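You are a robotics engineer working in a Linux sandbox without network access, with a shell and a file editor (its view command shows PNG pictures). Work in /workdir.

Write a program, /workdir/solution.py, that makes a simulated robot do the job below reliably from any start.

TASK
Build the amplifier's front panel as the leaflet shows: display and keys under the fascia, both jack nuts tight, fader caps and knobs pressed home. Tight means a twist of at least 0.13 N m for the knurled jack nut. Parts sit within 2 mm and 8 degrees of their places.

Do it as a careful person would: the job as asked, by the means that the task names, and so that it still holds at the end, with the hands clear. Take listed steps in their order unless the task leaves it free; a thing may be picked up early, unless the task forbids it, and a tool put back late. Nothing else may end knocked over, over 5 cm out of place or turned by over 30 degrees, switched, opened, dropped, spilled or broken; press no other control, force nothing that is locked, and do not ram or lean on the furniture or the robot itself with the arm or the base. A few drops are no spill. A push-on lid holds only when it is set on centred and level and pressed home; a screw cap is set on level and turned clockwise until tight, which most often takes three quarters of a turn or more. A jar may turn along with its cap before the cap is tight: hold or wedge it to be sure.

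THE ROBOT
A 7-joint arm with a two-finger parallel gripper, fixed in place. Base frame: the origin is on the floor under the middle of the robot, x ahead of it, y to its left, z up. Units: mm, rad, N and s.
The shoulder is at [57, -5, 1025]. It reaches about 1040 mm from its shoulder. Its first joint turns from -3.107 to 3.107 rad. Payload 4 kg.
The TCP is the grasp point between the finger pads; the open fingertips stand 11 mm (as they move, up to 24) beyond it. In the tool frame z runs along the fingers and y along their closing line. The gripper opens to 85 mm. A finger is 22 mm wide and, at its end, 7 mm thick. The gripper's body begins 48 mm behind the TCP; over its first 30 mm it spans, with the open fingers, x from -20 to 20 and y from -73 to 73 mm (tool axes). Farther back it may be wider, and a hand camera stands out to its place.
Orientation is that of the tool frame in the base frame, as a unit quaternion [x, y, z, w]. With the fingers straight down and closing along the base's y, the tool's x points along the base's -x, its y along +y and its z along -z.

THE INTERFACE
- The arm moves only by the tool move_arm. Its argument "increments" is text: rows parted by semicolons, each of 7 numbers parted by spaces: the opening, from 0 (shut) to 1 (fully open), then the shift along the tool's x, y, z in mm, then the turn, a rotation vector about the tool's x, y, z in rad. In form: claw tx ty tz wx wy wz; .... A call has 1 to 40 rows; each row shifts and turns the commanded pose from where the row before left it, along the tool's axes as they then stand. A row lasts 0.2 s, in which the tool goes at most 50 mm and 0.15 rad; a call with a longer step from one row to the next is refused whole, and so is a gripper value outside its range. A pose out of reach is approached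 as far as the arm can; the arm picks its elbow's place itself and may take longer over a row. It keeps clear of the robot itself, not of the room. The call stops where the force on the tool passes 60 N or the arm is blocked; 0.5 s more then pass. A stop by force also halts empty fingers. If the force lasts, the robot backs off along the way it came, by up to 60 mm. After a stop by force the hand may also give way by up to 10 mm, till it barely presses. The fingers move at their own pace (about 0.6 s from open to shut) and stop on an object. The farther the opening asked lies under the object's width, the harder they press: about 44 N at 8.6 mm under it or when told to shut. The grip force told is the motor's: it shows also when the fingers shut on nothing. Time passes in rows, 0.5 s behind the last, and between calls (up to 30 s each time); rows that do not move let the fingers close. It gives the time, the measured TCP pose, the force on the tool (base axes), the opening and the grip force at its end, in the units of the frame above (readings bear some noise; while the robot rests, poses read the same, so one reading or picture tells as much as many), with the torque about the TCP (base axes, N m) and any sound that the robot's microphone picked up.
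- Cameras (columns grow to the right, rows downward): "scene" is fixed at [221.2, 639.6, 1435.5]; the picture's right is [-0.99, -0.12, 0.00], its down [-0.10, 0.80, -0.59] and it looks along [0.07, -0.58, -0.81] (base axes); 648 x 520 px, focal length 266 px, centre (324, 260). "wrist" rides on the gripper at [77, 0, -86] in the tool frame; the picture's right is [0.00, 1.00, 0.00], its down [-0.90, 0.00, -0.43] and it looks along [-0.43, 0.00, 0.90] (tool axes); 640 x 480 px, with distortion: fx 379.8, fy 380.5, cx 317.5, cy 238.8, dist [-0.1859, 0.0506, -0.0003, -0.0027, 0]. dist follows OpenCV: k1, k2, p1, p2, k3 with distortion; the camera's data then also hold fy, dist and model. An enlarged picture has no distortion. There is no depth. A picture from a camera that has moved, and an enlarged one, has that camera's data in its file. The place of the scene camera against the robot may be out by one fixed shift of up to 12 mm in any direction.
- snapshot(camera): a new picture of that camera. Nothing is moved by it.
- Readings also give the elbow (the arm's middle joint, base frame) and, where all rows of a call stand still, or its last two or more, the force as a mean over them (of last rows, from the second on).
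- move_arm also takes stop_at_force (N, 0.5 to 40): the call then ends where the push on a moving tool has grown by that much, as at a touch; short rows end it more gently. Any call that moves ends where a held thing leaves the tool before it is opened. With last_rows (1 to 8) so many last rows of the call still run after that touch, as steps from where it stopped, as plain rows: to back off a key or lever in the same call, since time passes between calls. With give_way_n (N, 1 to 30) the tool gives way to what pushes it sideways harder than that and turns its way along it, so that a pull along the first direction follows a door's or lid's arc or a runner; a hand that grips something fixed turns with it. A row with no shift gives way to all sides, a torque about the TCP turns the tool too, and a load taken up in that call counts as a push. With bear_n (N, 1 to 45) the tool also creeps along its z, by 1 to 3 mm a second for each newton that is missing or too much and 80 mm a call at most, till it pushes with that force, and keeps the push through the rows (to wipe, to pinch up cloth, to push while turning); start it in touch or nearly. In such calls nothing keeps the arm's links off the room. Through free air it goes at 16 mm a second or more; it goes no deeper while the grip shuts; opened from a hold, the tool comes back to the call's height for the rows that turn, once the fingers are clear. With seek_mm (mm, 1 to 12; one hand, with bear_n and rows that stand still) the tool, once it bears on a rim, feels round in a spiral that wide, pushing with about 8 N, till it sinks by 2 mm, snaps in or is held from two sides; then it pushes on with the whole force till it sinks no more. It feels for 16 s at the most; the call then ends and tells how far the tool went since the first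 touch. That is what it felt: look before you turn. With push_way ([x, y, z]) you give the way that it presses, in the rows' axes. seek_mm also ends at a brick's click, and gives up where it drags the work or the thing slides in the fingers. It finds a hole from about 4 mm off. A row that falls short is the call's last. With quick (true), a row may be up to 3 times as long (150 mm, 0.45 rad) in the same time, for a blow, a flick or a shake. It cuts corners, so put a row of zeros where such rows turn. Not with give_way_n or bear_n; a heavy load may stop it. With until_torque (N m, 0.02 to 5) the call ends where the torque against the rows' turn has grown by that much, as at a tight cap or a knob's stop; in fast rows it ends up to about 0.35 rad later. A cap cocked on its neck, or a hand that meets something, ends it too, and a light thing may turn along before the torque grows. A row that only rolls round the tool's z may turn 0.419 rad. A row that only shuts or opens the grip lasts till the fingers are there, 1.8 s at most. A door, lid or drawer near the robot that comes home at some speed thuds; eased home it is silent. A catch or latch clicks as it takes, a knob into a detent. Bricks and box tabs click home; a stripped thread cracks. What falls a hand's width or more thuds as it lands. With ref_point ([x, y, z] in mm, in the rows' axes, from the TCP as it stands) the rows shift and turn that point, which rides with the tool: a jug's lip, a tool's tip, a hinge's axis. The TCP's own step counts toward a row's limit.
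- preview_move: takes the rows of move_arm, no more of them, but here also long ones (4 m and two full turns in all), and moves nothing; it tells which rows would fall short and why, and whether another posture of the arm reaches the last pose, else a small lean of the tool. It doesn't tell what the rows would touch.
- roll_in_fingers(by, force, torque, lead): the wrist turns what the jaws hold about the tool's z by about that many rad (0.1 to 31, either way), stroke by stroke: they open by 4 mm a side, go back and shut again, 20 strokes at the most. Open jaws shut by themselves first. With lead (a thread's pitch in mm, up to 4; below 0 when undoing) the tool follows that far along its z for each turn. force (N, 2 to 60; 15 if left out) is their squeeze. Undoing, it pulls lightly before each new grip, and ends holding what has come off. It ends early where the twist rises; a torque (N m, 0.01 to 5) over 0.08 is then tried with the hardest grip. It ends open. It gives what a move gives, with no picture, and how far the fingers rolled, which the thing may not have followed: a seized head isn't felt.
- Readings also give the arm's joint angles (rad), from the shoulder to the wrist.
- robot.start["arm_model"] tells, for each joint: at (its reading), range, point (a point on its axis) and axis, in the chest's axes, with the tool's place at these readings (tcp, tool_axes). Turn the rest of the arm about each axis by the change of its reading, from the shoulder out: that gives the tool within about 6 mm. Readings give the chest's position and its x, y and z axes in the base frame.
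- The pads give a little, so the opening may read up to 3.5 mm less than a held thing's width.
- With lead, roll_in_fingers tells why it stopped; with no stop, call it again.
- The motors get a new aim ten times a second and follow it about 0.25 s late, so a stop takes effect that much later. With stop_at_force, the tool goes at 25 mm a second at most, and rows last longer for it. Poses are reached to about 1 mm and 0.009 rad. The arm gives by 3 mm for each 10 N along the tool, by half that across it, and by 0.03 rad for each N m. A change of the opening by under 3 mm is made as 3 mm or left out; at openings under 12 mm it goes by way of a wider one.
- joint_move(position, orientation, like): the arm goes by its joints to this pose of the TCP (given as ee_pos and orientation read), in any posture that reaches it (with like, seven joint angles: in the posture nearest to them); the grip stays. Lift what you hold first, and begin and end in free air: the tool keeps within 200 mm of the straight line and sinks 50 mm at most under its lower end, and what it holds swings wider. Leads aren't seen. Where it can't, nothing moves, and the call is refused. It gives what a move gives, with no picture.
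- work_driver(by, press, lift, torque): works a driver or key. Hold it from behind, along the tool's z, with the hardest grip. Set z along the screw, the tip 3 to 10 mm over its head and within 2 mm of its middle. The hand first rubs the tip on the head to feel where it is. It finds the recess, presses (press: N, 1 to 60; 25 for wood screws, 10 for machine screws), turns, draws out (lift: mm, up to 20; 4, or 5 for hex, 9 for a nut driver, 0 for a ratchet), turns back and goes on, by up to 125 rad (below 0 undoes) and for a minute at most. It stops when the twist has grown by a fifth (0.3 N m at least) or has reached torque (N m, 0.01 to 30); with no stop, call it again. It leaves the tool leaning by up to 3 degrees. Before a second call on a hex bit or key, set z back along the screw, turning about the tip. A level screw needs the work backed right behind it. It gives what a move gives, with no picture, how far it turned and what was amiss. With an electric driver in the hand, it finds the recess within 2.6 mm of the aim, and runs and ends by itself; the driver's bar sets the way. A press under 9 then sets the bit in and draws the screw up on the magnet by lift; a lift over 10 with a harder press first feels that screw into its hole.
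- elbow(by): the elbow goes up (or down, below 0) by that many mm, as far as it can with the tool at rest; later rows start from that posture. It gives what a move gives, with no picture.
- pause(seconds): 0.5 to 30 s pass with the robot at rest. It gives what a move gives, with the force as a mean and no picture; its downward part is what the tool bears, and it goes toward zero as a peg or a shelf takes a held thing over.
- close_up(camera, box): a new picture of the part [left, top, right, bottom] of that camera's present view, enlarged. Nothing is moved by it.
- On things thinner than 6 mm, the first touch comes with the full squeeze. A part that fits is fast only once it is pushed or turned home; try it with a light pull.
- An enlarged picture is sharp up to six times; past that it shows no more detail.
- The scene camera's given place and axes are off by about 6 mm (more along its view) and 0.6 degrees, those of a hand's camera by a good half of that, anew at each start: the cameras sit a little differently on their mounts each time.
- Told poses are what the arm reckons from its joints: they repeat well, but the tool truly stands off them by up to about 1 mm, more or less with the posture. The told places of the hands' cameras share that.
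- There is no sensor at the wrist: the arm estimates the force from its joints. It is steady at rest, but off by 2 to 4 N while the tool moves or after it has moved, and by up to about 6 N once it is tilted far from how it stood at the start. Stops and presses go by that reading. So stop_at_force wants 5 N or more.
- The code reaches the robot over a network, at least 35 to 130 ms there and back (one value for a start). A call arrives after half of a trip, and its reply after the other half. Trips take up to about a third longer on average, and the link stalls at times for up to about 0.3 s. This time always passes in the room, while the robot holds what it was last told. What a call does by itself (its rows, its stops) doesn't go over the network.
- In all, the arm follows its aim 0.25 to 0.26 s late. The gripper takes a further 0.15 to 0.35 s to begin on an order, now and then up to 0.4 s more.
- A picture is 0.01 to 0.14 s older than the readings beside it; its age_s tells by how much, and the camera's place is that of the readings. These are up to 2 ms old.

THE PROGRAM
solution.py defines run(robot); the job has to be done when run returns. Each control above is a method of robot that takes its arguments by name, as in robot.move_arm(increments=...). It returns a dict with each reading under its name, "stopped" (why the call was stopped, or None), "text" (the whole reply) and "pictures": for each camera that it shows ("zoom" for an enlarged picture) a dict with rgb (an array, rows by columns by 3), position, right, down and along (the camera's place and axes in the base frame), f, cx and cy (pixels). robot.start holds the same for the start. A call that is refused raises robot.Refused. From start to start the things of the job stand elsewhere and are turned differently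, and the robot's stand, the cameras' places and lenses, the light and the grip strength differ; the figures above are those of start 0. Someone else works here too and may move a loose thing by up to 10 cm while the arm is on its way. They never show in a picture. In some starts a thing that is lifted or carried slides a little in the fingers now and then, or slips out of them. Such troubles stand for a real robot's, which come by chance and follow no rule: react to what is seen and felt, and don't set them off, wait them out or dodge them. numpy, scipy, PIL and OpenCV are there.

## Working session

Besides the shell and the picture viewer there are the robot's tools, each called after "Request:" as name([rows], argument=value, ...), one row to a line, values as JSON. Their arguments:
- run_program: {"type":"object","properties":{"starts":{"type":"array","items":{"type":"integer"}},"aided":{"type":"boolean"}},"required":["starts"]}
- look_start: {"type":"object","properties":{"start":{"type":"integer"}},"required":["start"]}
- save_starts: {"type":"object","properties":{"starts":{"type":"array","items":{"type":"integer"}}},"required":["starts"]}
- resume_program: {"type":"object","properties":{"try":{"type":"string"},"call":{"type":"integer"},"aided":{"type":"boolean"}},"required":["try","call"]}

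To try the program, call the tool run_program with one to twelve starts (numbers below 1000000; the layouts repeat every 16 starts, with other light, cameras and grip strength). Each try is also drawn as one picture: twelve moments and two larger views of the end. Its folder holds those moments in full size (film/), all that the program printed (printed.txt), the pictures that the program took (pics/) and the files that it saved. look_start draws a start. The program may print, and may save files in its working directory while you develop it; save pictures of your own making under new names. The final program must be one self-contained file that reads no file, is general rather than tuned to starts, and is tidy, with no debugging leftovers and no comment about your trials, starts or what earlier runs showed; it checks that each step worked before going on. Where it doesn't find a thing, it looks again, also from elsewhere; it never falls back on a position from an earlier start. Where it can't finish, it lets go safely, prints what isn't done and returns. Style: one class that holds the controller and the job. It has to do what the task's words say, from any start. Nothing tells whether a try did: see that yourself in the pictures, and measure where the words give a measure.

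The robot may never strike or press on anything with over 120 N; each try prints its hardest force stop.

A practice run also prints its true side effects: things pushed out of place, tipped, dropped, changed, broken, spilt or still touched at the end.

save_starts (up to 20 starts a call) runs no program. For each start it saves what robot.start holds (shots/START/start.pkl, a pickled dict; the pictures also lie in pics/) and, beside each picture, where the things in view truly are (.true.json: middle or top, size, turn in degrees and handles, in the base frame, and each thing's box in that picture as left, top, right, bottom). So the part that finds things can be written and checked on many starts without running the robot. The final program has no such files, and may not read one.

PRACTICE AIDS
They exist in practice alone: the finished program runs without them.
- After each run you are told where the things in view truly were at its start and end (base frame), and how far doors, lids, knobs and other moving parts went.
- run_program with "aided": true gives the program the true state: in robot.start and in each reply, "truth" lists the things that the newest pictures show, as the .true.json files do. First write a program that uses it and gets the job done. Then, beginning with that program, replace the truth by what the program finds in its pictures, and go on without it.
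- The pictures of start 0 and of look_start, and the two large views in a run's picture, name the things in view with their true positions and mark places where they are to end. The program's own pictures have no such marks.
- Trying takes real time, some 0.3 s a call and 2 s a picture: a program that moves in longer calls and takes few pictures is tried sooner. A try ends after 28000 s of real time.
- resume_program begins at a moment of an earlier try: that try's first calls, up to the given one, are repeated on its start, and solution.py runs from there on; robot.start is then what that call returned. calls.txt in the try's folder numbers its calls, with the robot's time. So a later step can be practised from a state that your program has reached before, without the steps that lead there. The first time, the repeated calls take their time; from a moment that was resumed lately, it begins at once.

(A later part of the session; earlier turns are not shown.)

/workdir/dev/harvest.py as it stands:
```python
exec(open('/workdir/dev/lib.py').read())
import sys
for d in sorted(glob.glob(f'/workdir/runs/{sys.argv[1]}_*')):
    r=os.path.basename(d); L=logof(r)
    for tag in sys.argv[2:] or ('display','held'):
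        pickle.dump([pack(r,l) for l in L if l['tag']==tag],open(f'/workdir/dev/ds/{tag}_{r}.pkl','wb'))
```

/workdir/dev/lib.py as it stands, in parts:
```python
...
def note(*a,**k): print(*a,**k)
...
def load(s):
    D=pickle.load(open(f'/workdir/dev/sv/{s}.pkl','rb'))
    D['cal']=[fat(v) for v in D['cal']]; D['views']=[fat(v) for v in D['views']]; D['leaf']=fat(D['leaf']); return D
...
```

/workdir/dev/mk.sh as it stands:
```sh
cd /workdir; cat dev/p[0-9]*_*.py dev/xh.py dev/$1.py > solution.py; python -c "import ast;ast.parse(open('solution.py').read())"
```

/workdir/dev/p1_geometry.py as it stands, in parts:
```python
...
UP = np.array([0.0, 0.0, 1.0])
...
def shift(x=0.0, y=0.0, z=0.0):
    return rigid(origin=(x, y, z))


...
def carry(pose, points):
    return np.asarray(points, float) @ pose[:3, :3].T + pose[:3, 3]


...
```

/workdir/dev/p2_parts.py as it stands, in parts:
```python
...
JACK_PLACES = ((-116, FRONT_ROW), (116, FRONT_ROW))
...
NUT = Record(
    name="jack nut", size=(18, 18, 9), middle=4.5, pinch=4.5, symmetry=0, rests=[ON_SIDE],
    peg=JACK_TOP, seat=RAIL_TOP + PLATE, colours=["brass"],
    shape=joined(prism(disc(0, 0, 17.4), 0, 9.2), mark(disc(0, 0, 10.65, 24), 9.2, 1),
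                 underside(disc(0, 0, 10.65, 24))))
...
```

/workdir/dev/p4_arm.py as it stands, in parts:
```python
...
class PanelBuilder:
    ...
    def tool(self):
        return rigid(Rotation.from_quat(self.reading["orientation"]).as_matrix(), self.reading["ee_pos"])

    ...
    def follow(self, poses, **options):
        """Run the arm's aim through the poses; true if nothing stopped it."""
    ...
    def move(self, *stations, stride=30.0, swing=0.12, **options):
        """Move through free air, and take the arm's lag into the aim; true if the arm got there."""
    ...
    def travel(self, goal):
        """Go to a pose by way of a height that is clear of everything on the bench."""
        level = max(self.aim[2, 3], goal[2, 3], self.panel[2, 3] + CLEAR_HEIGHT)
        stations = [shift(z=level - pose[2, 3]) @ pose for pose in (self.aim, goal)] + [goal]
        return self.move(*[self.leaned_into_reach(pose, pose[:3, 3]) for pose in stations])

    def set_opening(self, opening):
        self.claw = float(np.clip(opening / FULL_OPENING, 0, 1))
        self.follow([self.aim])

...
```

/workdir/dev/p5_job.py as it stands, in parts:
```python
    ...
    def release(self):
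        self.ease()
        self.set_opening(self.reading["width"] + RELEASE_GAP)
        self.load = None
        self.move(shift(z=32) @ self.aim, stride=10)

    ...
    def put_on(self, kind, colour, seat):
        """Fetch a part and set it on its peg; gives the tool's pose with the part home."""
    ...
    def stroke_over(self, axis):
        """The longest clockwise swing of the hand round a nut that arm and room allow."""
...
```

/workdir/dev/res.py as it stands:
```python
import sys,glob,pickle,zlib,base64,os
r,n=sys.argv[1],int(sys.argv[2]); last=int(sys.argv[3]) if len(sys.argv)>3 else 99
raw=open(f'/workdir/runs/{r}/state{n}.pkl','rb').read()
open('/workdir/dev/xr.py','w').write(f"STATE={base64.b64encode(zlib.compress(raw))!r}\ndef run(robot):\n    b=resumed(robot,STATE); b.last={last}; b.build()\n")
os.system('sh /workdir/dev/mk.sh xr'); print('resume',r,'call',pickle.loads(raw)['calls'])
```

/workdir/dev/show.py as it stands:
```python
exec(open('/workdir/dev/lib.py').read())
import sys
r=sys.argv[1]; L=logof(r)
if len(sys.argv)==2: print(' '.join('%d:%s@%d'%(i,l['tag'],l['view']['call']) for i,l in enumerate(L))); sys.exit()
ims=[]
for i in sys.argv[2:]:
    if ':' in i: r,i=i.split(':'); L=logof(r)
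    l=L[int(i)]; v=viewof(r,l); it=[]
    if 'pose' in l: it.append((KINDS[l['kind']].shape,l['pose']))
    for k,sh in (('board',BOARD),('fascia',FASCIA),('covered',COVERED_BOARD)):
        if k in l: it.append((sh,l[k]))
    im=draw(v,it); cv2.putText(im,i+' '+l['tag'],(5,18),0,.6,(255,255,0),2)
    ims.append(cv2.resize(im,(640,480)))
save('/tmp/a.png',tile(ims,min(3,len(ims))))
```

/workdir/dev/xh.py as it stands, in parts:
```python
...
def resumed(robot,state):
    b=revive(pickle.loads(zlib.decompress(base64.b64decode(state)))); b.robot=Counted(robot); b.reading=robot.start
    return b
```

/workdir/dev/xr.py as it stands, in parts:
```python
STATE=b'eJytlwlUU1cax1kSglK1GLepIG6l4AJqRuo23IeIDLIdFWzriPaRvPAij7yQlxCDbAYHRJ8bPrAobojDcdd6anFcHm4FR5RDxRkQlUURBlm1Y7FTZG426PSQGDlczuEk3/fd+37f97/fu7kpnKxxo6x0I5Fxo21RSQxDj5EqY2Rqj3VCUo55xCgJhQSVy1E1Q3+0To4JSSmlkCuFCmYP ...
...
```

```bash
cd /workdir; cat > dev/brief.py <<'E'
import sys,glob,re
for d in sorted(glob.glob(f'/workdir/runs/{sys.argv[1]}*')):
    print('####',d.split('/')[-1]); line=''
    for l in open(d+'/notes.txt'):
        w=l.split()
        if not w: continue
        if w[0]=='==': print(line); line=' '.join(w[1:3])+' c'+w[w.index('call')+1]+':'
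        elif w[0] in('take','held','display','seated'): line+=' '+w[0][0]+w[1][1:]
        elif w[0]=='check': line+=' chk%s/%.1f'%(w[1][1:],float(re.findall(r'-?[\d.]+',l.split('[')[1])[2]))
        elif w[0]=='panel' and float(w[1])<.7: line+=' PANEL'+w[1][1:]
        elif w[0]=='plan' and float(w[1])>1: line+=' plan'+w[1]
        elif w[0]=='grip': line+=' g'+w[1]
        elif w[0]=='push': e=l.split('|')[-1].split(); line+=' p'+e[-2].split(',')[-1]+'/'+e[-1].split(',')[-1]
        elif 'twist' in w: line+=' %d'%round(float(w[-1])*100)
        elif w[0] in('**','SLID','astray','no','!!'): line+=' ['+l.strip()[:110]+']'
        elif w[0]=='stock': line+=' SURVEY'
    print(line)
E
python dev/brief.py 017
```

```text
#### 017_start16
 SURVEY
0 display c28: d.62 [no plan]
#### 017_start25
 SURVEY
0 display c28: d.79 plan2.44 t.80 g22.1 h.82 p5.0/20 p0.4/21! chk.84/0.3
1 blue c63: t.56 g13.9 h.86 p2.1/2 p0.2/13! chk.66/0.5
2 green c91: t.54 g13.9 h.92 p2.4/2 p0.7/14! chk.65/0.5
3 yellow c120: t.81 g13.9 h.97 p1.0/0! p1.0/0! chk.71/0.4
4 white c148: t.69 g13.9 h.93 p2.5/0 p0.3/12! chk.70/0.6
5 red c177: t.71 g13.9 h.94 p1.3/4 p0.2/10! chk.78/0.5
6 fascia c206: g7.5 p0.6/8 s.95
7 nut c245: t.81 g0.0 t.76 g17.7 h.58 p5.0/10 13 -11 23 -10 15 -4 6 0 -1 -1 -4 2 -4 -1 -8 -1 -3 15 16 27 23 chk.79/-0.3
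8 nut c483: t.74 g18.0 h.49 p5.3/10 6 -6 -2 9 -2 17 -1 -3 5 -4 -7 0 2 1 17 -21 -7 4 0 -10 7 1 4 13 -13 0 -1 5 8 11 17 -1 22 chk.72/-0.5
9 fader c733: t.87 g11.9 h.93 p6.0/1 p0.1/17! chk.72/0.6
10 fader c765: t.91 g16.0 h.87 p6.2/0 p0.3/16! chk.73/0.5
11 fader c799: t.93 g16.0 h.91 p6.1/2 p0.2/20! chk.75/0.5
12 fader c833: plan1.18 t.94 g16.0 h.97 p4.3/0 p0.2/23! chk.81/0.7
13 fader c869: plan1.69 t.85 g16.0 h.77 [SLID] p4.2/0 p2.2/22! chk.70/0.8
14 blue c900: plan1.09 t.79 g18.0 h.69 p8.8/0 p-0.1/24! chk.68/1.5
15 green c933: plan1.37 t.82 g18.0 h.66 p8.2/-2 p0.1/12! chk.65/1.6
16 red c969: t.80 g18.0 h.70 p9.7/-1 p-0.4/28! chk.53/1.5
17 volume c1007: plan1.54 t.62 g32.0 h.72 p9.1/3 p1.6/19 p1.9/32! chk.73/-0.5
#### 017_start28
 SURVEY
0 display c28: d.77 plan3.57 t.85 g21.9 h.74 PANEL.66 p7.3/22 h.68 PANEL.66 p7.3/24 p4.2/19 p0.3/18! chk.74/0.1
1 blue c80: t.76 g14.1 h.85 p1.6/1 p-0.6/13! chk.62/0.6
2 green c109: t.76 g14.1 h.93 p1.9/-1 p0.1/15! chk.65/0.5
3 yellow c137: t.73 g14.1 h.93 p2.4/0 p0.2/12! chk.71/0.4
4 white c162: t.64 g14.1 [astray [ -6.3   -1.02 -40.94  -4.14   1.44 -49.64] [-3.061, -1.204, -1.524, 1.517, -1.203, 1.627, -0.058]] h.96 [astray [ -5.47  -0.35 -37.08  -3.26   8.85 -32.57] [-3.061, -1.262, -1.497, 1.536, -1.26, 1.642, -0.049]] [astray [ -4.22  -0.33 -18.58   0.93  13.11 -11.34] [-3.058, -1.264, -1.55, 1.56, -1.264, 1.578, -0.065]] [astray [ -4.02  -1.32 -15.88  -0.49  14.51 -11.34] [-3.058, -1.269, -1.552, 1.56, -1.267, 1.576, -0.066]] [astray [ -4.81  -2.23 -12.98   2.35  14.54 -21.25] [-3.058, -1.272, -1.557, 1.56, -1.272, 1.571, -0.059]] p3.5/2 p0.2/12! [** call 195 move_arm None heard: pop w 14.1 [490.5, -274.8, 813.6]] [astray [-10.71  -4.39  -6.4   -1.39  12.65 -25.48] [-3.021, -1.293, -1.473, 1.573, -1.292, 1.623, -0.014]] [astray [ -4.53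  -6.99  -3.57   2.61  88.81 685.1 ] [-3.061, -1.169, -1.618, 1.421, -1.096, 1.576, 0.66]] chk.65/1.0
5 red c199: t.74 g14.1 h.87 p2.1/1 p0.7/13! chk.70/0.2
6 fascia c225: [astray [  -31.31   183.24   -42.94     5.8      1.92 -1821.33] [-3.061, -1.196, -1.477, 1.656, -1.185, 1.62, 0] [astray [  -30.93   182.02   -70.59     6.69     2.16 -1813.06] [-3.063, -1.196, -1.477, 1.656, -1.187, 1.62, 0] [astray [  -31.56   181.2    -69.19    13.58     3.93 -1786.11] [-3.063, -1.201, -1.475, 1.658, -1.192, 1.616, ] [astray [  -31.75   180.52   -69.19    18.43     8.18 -1780.41] [-3.058, -1.182, -1.499, 1.662, -1.176, 1.583, ] [astray [  -31.91   179.33   -69.19    20.66     8.   -1771.92] [-3.061, -1.182, -1.499, 1.658, -1.176, 1.585, ] [astray [  -36.96   178.36   -88.72    25.3     14.33 -1719.5 ] [-3.06, -1.187, -1.506, 1.648, -1.182, 1.576, 0] [astray [  36.97  -98.2    -8.62   -6.32 -319.94    7.17] [-3.06, -1.11, -1.555, 1.672, -1.241, 1.538, 1.592]] s.50 [astray [  54.09   -6.36   15.83   -3.59 -111.82   -8.28] [-3.063, -0.976, -1.534, 1.719, -1.164, 1.529, 1.662]] [astray [  16.32 -266.45    4.25  -10.9  -113.85  -13.43] [-3.058, -0.932, -1.585, 1.723, -1.127, 1.466, 1.639]] [astray [ 211.36 -265.16   64.36  -11.2  -113.85  -11.45] [-3.06, -0.963, -1.546, 1.721, -1.155, 1.506, 1.658]] [astray [ 213.94   -6.4    64.85   -9.26 -103.7   -11.17] [-3.063, -0.941, -1.538, 1.775, -1.145, 1.492, 1.712]] SURVEY [astray [  -30.54   184.61   -42.11     8.07    -7.23 -1822.41] [-3.063, -1.21, -1.459, 1.663, -1.203, 1.639, 0] [astray [  -30.88   182.98   -69.1     10.9     -7.05 -1807.44] [-3.065, -1.129, -1.562, 1.662, -1.134, 1.536, ] [astray [  -30.88   182.18   -70.      18.19    -0.65 -1797.44] [-3.06, -1.131, -1.557, 1.665, -1.136, 1.531, 0] [astray [  -31.12   181.2    -68.6     18.09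    -0.68 -1780.48] [-3.063, -1.114, -1.585, 1.665, -1.121, 1.504, ] [astray [  -31.86   180.29   -67.6     27.57     5.52 -1763.43] [-3.058, -1.117, -1.58, 1.67, -1.126, 1.497, 0.] [astray [  -36.27   178.74   -87.83    27.26     5.4  -1722.39] [-3.061, -1.154, -1.546, 1.655, -1.159, 1.536, ] [astray [  36.88  -97.29   -8.68   -5.85 -325.93    5.22] [-3.061, -1.145, -1.511, 1.665, -1.267, 1.585, 1.602]] s.51 [astray [ 51.92  -2.21   6.78 -37.52 -22.59 225.69] [-3.061, -1.066, -1.501, 1.625, -1.19, 1.604, 1.597]] [astray [  76.91 -263.05   10.76  -44.69  -23.71  215.12] [-3.058, -1.068, -1.499, 1.628, -1.192, 1.597, 1.607]] [astray [ 273.13 -211.15   40.21  -44.69  -23.71  215.12] [-3.06, -1.066, -1.499, 1.627, -1.192, 1.597, 1.606]] [astray [209.48  40.68  30.39 -40.7  -15.26 201.28] [-3.063, -1.004, -1.545, 1.684, -1.141, 1.531, 1.663]] SURVEY [astray [  -28.4    183.76   -41.76     6.3     -5.38 -1819.03] [-3.06, -1.157, -1.524, 1.667, -1.154, 1.571, 0] [astray [  -29.44   182.96   -69.95    11.55     1.55 -1804.74] [-3.061, -1.204, -1.466, 1.665, -1.196, 1.627, ] [astray [  -29.64   182.19   -69.55     9.06    -0.6  -1796.28] [-3.063, -1.176, -1.501, 1.663, -1.171, 1.592, ] [astray [  -30.97   181.36   -69.75    11.45     1.51 -1786.31] [-3.065, -1.178, -1.501, 1.658, -1.173, 1.593, ] [astray [  -30.78   181.33   -68.75    18.41     3.31 -1779.14] [-3.058, -1.182, -1.497, 1.667, -1.178, 1.587, ] [astray [  -36.4    179.74   -89.88    29.54     2.46 -1742.3 ] [-3.06, -1.169, -1.52, 1.658, -1.176, 1.562, 0.] [astray [  38.    -98.58   -8.91   -4.97 -321.94    1.3 ] [-3.06, -1.145, -1.511, 1.665, -1.269, 1.587, 1.606]] s.49 [astray [ -94.42 -235.21  -29.47   -3.28   -2.19   -6.95] [-3.06, -0.976, -1.485, 2.014, -1.295, 1.424, 1.717]] [astray [  95.51 -284.54   29.49   -7.5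    -1.75   -5.58] [-3.061, -0.96, -1.504, 2.012, -1.286, 1.401, 1.712]] [astray [171.42 -37.86  51.4   -5.54  -1.99  -5.28] [-3.06, -0.951, -1.497, 2.023, -1.279, 1.4, 1.724]] SURVEY [astray [  -29.52   184.47   -42.12     4.35    -2.04 -1825.53] [-3.061, -1.14, -1.548, 1.662, -1.136, 1.552, 0] [astray [  -30.6    183.42   -69.       9.29    -6.69 -1816.35] [-3.063, -1.14, -1.55, 1.665, -1.143, 1.548, 0.] [astray [  -30.25   182.26   -68.6     12.26     4.58 -1795.06] [-3.058, -1.173, -1.51, 1.663, -1.166, 1.58, 0.] [astray [  -29.02   180.98   -67.98    12.18     4.53 -1778.11] [-3.063, -1.126, -1.569, 1.665, -1.124, 1.52, 0] [astray [  -29.95   180.1    -67.99    21.23     3.87 -1763.91] [-3.06, -1.143, -1.546, 1.67, -1.147, 1.536, 0.] [astray [  -35.29   179.19   -86.92    23.47     8.11 -1714.35] [-3.061, -1.157, -1.545, 1.656, -1.159, 1.539, ] [astray [  37.59  -97.88   -8.99   -4.96 -323.93    1.3 ] [-3.06, -1.152, -1.503, 1.667, -1.272, 1.593, 1.607]] s.51 [astray [-22.75  -7.97  -0.61  -6.48 114.08  -5.64] [-3.061, -0.904, -1.583, 1.487, -1.016, 1.59, 1.428]]
```

```bash
cd /workdir; ls -l --time-style=full-iso runs/017_start*/{printed.txt,state0.pkl} | cut -c30-; grep -E "^==|stroke" runs/017_start25/notes.txt | cut -c1-70; grep twist runs/017_start25/notes.txt | sed -n '1,3p;18,21p;50,56p' | cut -c1-200; grep -B1 "no plan" runs/017_start16/notes.txt; python dev/harvest.py 017 display held close; du -sh dev/ds; python - <<'E'
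import cv2
im=cv2.imread('/workdir/runs/017_start25/film.png'); print(im.shape)
import glob
print(sorted(glob.glob('/workdir/runs/017_start25/film/*'))[-4:])
E
python dev/show.py 017_start25 | tr ' ' '\n' | tail -12 | tr '\n' ' '; python dev/show.py 017_start25 -1 -8 -15
```

```text
 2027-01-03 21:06:33.474647871 +0000 runs/017_start16/printed.txt
 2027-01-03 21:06:12.689268442 +0000 runs/017_start16/state0.pkl
 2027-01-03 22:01:10.794767654 +0000 runs/017_start25/printed.txt
 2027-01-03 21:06:11.206463630 +0000 runs/017_start25/state0.pkl
 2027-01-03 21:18:32.311988267 +0000 runs/017_start28/printed.txt
 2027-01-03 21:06:19.772139170 +0000 runs/017_start28/state0.pkl
== 0 display call 28 log 6 t 42.8 cpu 8
== 1 blue key call 63 log 14 t 91.8 cpu 10
== 2 green key call 91 log 23 t 122.5 cpu 11
== 3 yellow key call 120 log 30 t 159.6 cpu 12
== 4 white key call 148 log 38 t 191.3 cpu 14
== 5 red key call 177 log 45 t 226.8 cpu 15
== 6 fascia call 206 log 52 t 266.0 cpu 16
== 7 nut 1 call 245 log 59 t 308.1 cpu 17
  stroke 20 lean 0.00 roll 1.10 -1.18
== 8 nut 2 call 483 log 71 t 633.2 cpu 22
  stroke 11 lean 0.18 roll 0.09 -1.18
== 9 fader cap 1 call 733 log 78 t 969.7 cpu 24
== 10 fader cap 2 call 765 log 85 t 1003.8 cpu 26
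== 11 fader cap 3 call 799 log 93 t 1044.6 cpu 27
== 12 fader cap 4 call 833 log 100 t 1087.2 cpu 28
== 13 fader cap 5 call 869 log 107 t 1129.3 cpu 30
== 14 blue tone knob call 900 log 114 t 1169.0 cpu 31
== 15 green tone knob call 933 log 121 t 1206.4 cpu 32
== 16 red tone knob call 969 log 128 t 1246.7 cpu 33
== 17 volume knob call 1007 log 135 t 1289.8 cpu 35
 -0.04 w 17.7 41.9 [1.9, -0.9, 4.1]  twist 0.13
 0.03 0.06 0.00 0.11 0.03 0.05 0.00 0.16 -0.13 -0.08 0.12 0.16 -0.01 0.12 0.03 0.05 -0.09 0.02 0.08 w 18.0 42.1 [0.1, -0.5, 4.2]  twist -0.11
 -0.01 0.15 0.05 0.03 0.10 0.17 -0.10 -0.05 -0.17 -0.13 0.03 -0.11 0.01 0.09 -0.14 0.02 0.11 -0.09 0.08 w 18.0 42.1 [0.6, -0.8, 3.1]  twist 0.23
 0.12 w 18.0 41.3 [-0.2, 1.0, 0.9]  twist 0.15
 0.16 0.07 -0.13 -0.07 0.04 0.12 0.14 0.17 0.01 -0.14 -0.10 -0.07 -0.10 -0.05 0.03 0.10 0.04 0.08 0.02 w 18.0 41.4 [1.0, -0.4, 0.4]  twist 0.16
 0.32 w 17.7 42.0 [2.3, 0.9, 1.3]  twist 0.27
 0.39 w 17.7 41.4 [0.3, -0.6, 0.7]  twist 0.23
 0.04 w 17.7 42.1 [7.0, 0.2, -0.9]  twist 0.08
 0.02 w 17.7 41.4 [2.7, 0.8, 0.5]  twist 0.11
 -0.03 0.23 w 18.0 41.8 [-1.6, 1.8, 0.9]  twist 0.17
 0.10 -0.14 0.00 -0.14 -0.01 -0.01 0.04 -0.17 0.00 0.00 w 17.7 41.7 [3.6, 1.5, 2.0]  twist -0.01
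 -0.08 0.09 0.26 w 17.7 42.1 [-0.9, -1.4, 0.0]  twist 0.22
display 0.62 [ -99.82 -291.62    8.74   15.48  178.73    1.77]
  no plan
29M	dev/ds
(1000, 1280, 3)
['/workdir/runs/017_start25/film/08_771s.png', '/workdir/runs/017_start25/film/09_952s.png', '/workdir/runs/017_start25/film/10_1113s.png', '/workdir/runs/017_start25/film/11_1359s.png']
130:take@974 131:held@983 132:panel@984 133:panel@1007 134:check@1007 135:wide@1009 136:close@1010 137:take@1012 138:held@1018 139:panel@1019 140:panel@1059 141:check@1059 
```

View /tmp/a.png

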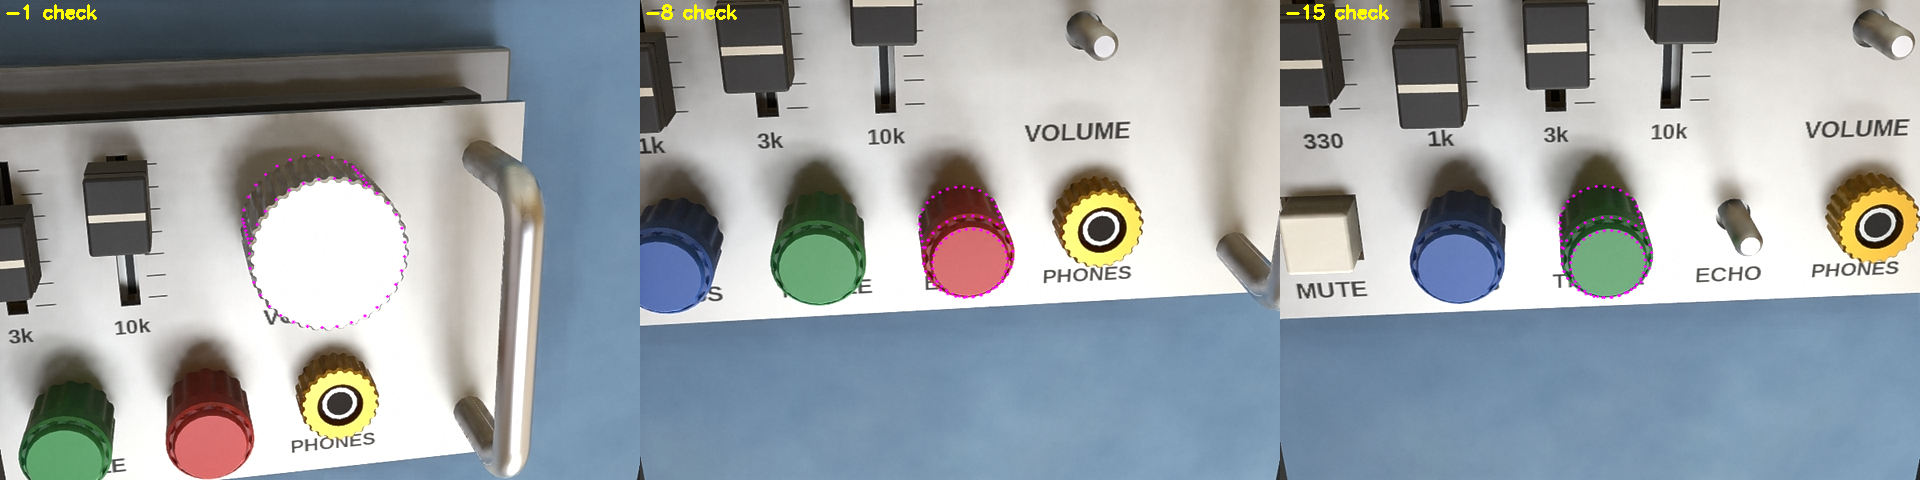

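```bash
cd /workdir; for n in 0 1 2 6 7 8 9 10 14 15 17; do echo -n "$n $(stat -c %y runs/017_start25/state$n.pkl | cut -c12-19); "; done; echo
python dev/res.py 017_start25 7 7; python - <<'E'
s=open('/workdir/dev/xr.py').read().split('def run')[0]
s+='''
def run(robot):
    b=resumed(robot,STATE); R=b.robot
    def rd(tag,r): b.reading=r; note(tag,r['clock'],r['torque'],r['force'],r['width'],[l for l in r['text'].split('\\n') if 'mean' in l])
    b.put_on(NUT,'brass',shift(*JACK_PLACES[0],NUT.seat))
    axis=carry(b.tool@b.load.held,4*UP)[:2]; b.release(); st=b.stroke_over(axis)
    b.travel(shift(z=22)@st[0]); b.set_opening(24); b.move(shift(z=4)@st[0],stride=5)
    note('call',CALLS[0])
    def rest(tag):
        for k in range(3): rd(tag+' pause.5',R.pause(seconds=0.5))
        for k in range(2): rd(tag+' pause2',R.pause(seconds=2))
        for k in range(3): b.follow([b.aim]); rd(tag+' row',b.reading)
    rest('open'); b.set_opening(0); rest('shut')
    for p in st[1:9]: b.follow([shift(z=3)@p]); rd('step',b.reading)
    rest('turned')
    for p in st[9:15]: b.follow([shift(z=3)@p]*5); rd('step+still',b.reading)
    b.set_opening(24); rest('open')
    for p in st[8:14][::-1]: b.follow([shift(z=3)@p]); rd('openstep',b.reading)
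    note(b.reading['text'])
'''
open('/workdir/dev/xr.py','w').write(s)
E
sh dev/mk.sh xr
```

```text
0 21:06:11; 1 21:08:24; 2 21:09:30; 6 21:14:15; 7 21:15:20; 8 21:30:41; 9 21:49:47; 10 21:50:52; 14 21:56:10; 15 21:57:20; 17 21:59:28; 
resume 017_start25 call 245
```

Request:
resume_program(try="017_start25", call=245, aided=true)

```text
start 25: the program ran to its end; ended at 420 s after 95 calls; force stops 0; side effects: none; picture: runs/018_start25/film.png
truly, at the start (base frame, mm): fascia plate middle [622.0, 138.0, 766.0], turned -47.0 degrees; display module middle [403.0, 172.0, 753.0], turned 29.0 degrees; key cap middle [518.0, 466.0, 758.0], turned -52.0 degrees; key cap middle [553.0, 430.0, 758.0], turned -47.0 degrees; key cap middle [606.0, 395.0, 758.0], turned 82.0 degrees; key cap middle [506.0, 419.0, 758.0], turned -163.0 degrees; key cap middle [551.0, 378.0, 758.0], turned 50.0 degrees; knurled jack nut middle [421.0, 343.0, 753.0], turned -171.0 degrees; knurled jack nut middle [468.0, 316.0, 753.0], turned -47.0 degrees; fader cap middle [480.0, 177.0, 756.0], turned 132.0 degrees; fader cap middle [511.0, 143.0, 756.0], turned -74.0 degrees; fader cap middle [554.0, 94.0, 756.0], turned -21.0 degrees; fader cap middle [591.0, 33.0, 756.0], turned -51.0 degrees; fader cap middle [629.0, -7.0, 756.0], turned -47.0 degrees; tone knob middle [831.0, 26.0, 758.0], turned -47.0 degrees; tone knob middle [861.0, -35.0, 758.0], turned -47.0 degrees
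truly, at the end (base frame, mm): fascia plate middle [717.0, 228.0, 802.0], turned -47.0 degrees; display module middle [682.0, 296.0, 783.0], turned -47.0 degrees; key cap middle [648.0, 333.0, 787.0], turned 133.0 degrees; key cap middle [644.0, 272.0, 787.0], turned 43.0 degrees; key cap middle [662.0, 253.0, 787.0], turned 133.0 degrees; key cap middle [680.0, 234.0, 787.0], turned 134.0 degrees; key cap middle [698.0, 215.0, 787.0], turned -47.0 degrees; knurled jack nut middle [621.0, 297.0, 798.0], turned 78.0 degrees; knurled jack nut middle [518.0, 373.0, 753.0], turned -52.0 degrees; fader cap middle [480.0, 177.0, 756.0], turned 132.0 degrees; fader cap middle [511.0, 143.0, 756.0], turned -74.0 degrees; fader cap middle [554.0, 94.0, 756.0], turned -21.0 degrees; fader cap middle [591.0, 33.0, 756.0], turned -51.0 degrees; fader cap middle [629.0, -7.0, 756.0], turned -47.0 degrees; tone knob middle [861.0, -35.0, 758.0], turned -47.0 degrees; tone knob middle [783.0, -40.0, 758.0], turned -47.0 degrees
```

```bash
cd /workdir; sed -n '/^call/,$p' runs/018_start25/notes.txt | cut -c1-150
```

```text
call 286
open pause.5 355.9 [0.01, -0.01, 0.12] [-0.2, -0.7, 1.0] 22.4 ['mean force: [-0.15, -0.6, 0.96]']
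open pause.5 357.0 [0.01, -0.01, 0.12] [-0.1, -0.6, 1.0] 22.4 ['mean force: [-0.14, -0.6, 0.97]']
open pause.5 358.0 [-0.01, -0.01, 0.13] [-0.1, -0.6, 1.0] 22.4 ['mean force: [-0.14, -0.58, 0.97]']
open pause2 360.6 [-0.01, -0.01, 0.13] [-0.2, -0.6, 1.0] 22.4 ['mean force: [-0.15, -0.58, 0.95]']
open pause2 363.1 [-0.02, -0.01, 0.12] [-0.1, -0.5, 0.9] 22.4 ['mean force: [-0.15, -0.58, 0.95]']
open row 363.9 [0.0, -0.01, 0.12] [-0.1, -0.6, 1.0] 22.4 ['mean force: [-0.17, -0.58, 0.94]']
open row 364.7 [-0.01, -0.01, 0.13] [-0.1, -0.6, 1.0] 22.4 ['mean force: [-0.16, -0.61, 0.97]']
open row 365.5 [-0.01, -0.01, 0.12] [-0.1, -0.6, 1.0] 22.4 ['mean force: [-0.16, -0.62, 0.98]']
shut pause.5 367.7 [-0.05, 0.08, 0.2] [3.4, 0.2, 1.7] 17.7 ['mean force: [3.49, 0.2, 1.65]']
shut pause.5 368.8 [-0.04, 0.09, 0.2] [3.5, 0.1, 1.6] 17.7 ['mean force: [3.44, 0.15, 1.66]']
shut pause.5 369.9 [-0.05, 0.07, 0.19] [3.3, 0.1, 1.7] 17.7 ['mean force: [3.4, 0.13, 1.65]']
shut pause2 372.4 [-0.06, 0.07, 0.19] [3.3, 0.2, 1.7] 17.7 ['mean force: [3.35, 0.09, 1.66]']
shut pause2 375.0 [-0.05, 0.07, 0.2] [3.2, 0.1, 1.8] 17.7 ['mean force: [3.25, 0.05, 1.7]']
shut row 375.8 [-0.04, 0.08, 0.2] [3.2, 0.0, 1.7] 17.7 ['mean force: [3.18, 0.03, 1.71]']
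shut row 376.6 [-0.05, 0.06, 0.21] [3.1, 0.1, 1.7] 17.7 ['mean force: [3.16, 0.05, 1.71]']
shut row 377.3 [-0.05, 0.06, 0.2] [3.1, 0.0, 1.6] 17.7 ['mean force: [3.14, 0.04, 1.71]']
step 378.1 [0.08, -0.13, 0.03] [0.6, -1.7, 2.9] 17.7 []
step 378.9 [0.1, 0.04, 0.14] [1.2, -1.3, 2.0] 17.7 []
step 379.7 [-0.22, 0.35, 0.1] [3.3, 0.1, 2.4] 17.7 []
step 380.4 [0.05, 0.08, 0.24] [1.0, -2.0, 2.4] 17.7 []
step 381.2 [-0.01, 0.29, 0.11] [2.0, -1.4, 4.3] 17.7 []
step 382.0 [0.26, 0.32, 0.26] [2.7, -2.1, 3.2] 17.7 []
step 382.8 [-0.2, 0.04, 0.17] [0.9, -0.1, 2.8] 17.7 []
step 383.5 [-0.02, 0.13, 0.1] [0.5, -1.0, 2.9] 17.7 []
turned pause.5 384.6 [0.0, 0.13, 0.1] [0.5, -1.1, 2.9] 17.7 ['mean force: [0.53, -1.09, 2.8]']
turned pause.5 385.7 [0.0, 0.12, 0.1] [0.5, -1.1, 2.8] 17.7 ['mean force: [0.52, -1.11, 2.8]']
turned pause.5 386.7 [-0.02, 0.12, 0.11] [0.5, -1.0, 2.7] 17.7 ['mean force: [0.52, -1.13, 2.78]']
turned pause2 389.3 [-0.02, 0.13, 0.1] [0.5, -1.0, 2.8] 17.7 ['mean force: [0.53, -1.13, 2.82]']
turned pause2 391.9 [0.0, 0.11, 0.09] [0.5, -1.1, 2.8] 17.7 ['mean force: [0.5, -1.14, 2.82]']
turned row 392.7 [0.0, 0.12, 0.1] [0.5, -1.1, 2.8] 17.7 ['mean force: [0.47, -1.16, 2.78]']
turned row 393.4 [0.01, 0.11, 0.11] [0.4, -1.1, 2.8] 17.7 ['mean force: [0.47, -1.17, 2.79]']
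turned row 394.2 [0.0, 0.12, 0.1] [0.5, -1.2, 2.7] 17.7 ['mean force: [0.48, -1.18, 2.8]']
step+still 395.9 [0.16, 0.18, 0.13] [1.6, -2.9, 3.2] 17.7 ['mean force: [1.55, -2.77, 3.18]']
step+still 397.4 [0.04, 0.15, 0.07] [0.8, -0.9, 2.2] 17.7 ['mean force: [0.78, -1.02, 2.17]']
step+still 399.0 [0.05, 0.19, 0.07] [1.3, -1.3, 4.3] 17.7 ['mean force: [1.18, -1.16, 4.21]']
step+still 400.6 [-0.22, 0.26, 0.2] [2.0, 0.5, 0.0] 17.7 ['mean force: [1.86, 0.19, 1.24]']
step+still 402.2 [-0.16, 0.2, 0.17] [1.7, 0.9, -0.4] 17.7 ['mean force: [1.82, 0.73, -0.19]']
step+still 403.7 [0.08, 0.03, 0.08] [1.5, 1.1, 0.2] 17.7 ['mean force: [1.31, 0.84, 0.2]']
open pause.5 406.2 [0.21, -0.09, 0.17] [0.0, -0.7, -0.7] 23.5 ['mean force: [-0.03, -0.69, -0.81]']
open pause.5 407.3 [0.23, -0.11, 0.17] [-0.1, -0.8, -0.8] 23.5 ['mean force: [-0.04, -0.7, -0.82]']
open pause.5 408.3 [0.22, -0.1, 0.17] [-0.1, -0.7, -0.8] 23.5 ['mean force: [-0.06, -0.71, -0.81]']
open pause2 410.9 [0.22, -0.08, 0.16] [0.1, -0.7, -0.8] 23.5 ['mean force: [-0.04, -0.71, -0.82]']
open pause2 413.4 [0.23, -0.1, 0.17] [0.0, -0.8, -0.8] 23.5 ['mean force: [-0.05, -0.73, -0.81]']
open row 414.2 [0.25, -0.11, 0.16] [-0.1, -0.8, -0.8] 23.5 ['mean force: [-0.05, -0.74, -0.82]']
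open row 415.0 [0.23, -0.09, 0.17] [0.0, -0.8, -0.8] 23.5 ['mean force: [-0.06, -0.75, -0.8]']
open row 415.8 [0.22, -0.1, 0.17] [-0.1, -0.7, -0.9] 23.5 ['mean force: [-0.08, -0.76, -0.8]']
openstep 416.6 [0.07, 0.25, 0.2] [1.6, -0.7, 1.4] 23.5 []
openstep 417.3 [0.15, 0.29, 0.1] [1.4, -1.4, 1.5] 23.5 []
openstep 418.1 [0.03, 0.2, 0.3] [0.9, -0.4, 0.7] 23.5 []
openstep 418.9 [0.13, 0.23, 0.12] [1.1, -1.3, -0.9] 23.5 []
openstep 419.7 [0.13, 0.22, 0.13] [-0.1, -1.2, 1.0] 23.5 []
openstep 420.4 [-0.11, 0.36, 0.03] [1.6, 0.2, 0.9] 23.5 []
clock: 420.4
ee_pos: [620.3, 295.3, 818.1]
orientation: [0.933, 0.36, -0.001, 0.0]
force: [1.6, 0.2, 0.9]
torque: [-0.11, 0.36, 0.03]
width: 23.5
finger_force: 0.1
joint angles: [0.534, 0.977, 0.12, 1.03, -0.11, 1.143, 0.318]
elbow: [363.0, 173.0, 1259.9]
joints allow a turn about the tool's z of: [3.84, -3.142]
chest position: [-0.0, 0.0, 1024.8]
chest axes: [[1.0, 0.0, 0.0], [0.0, 1.0, 0.0], [0.0, 0.0, 1.0]]
```

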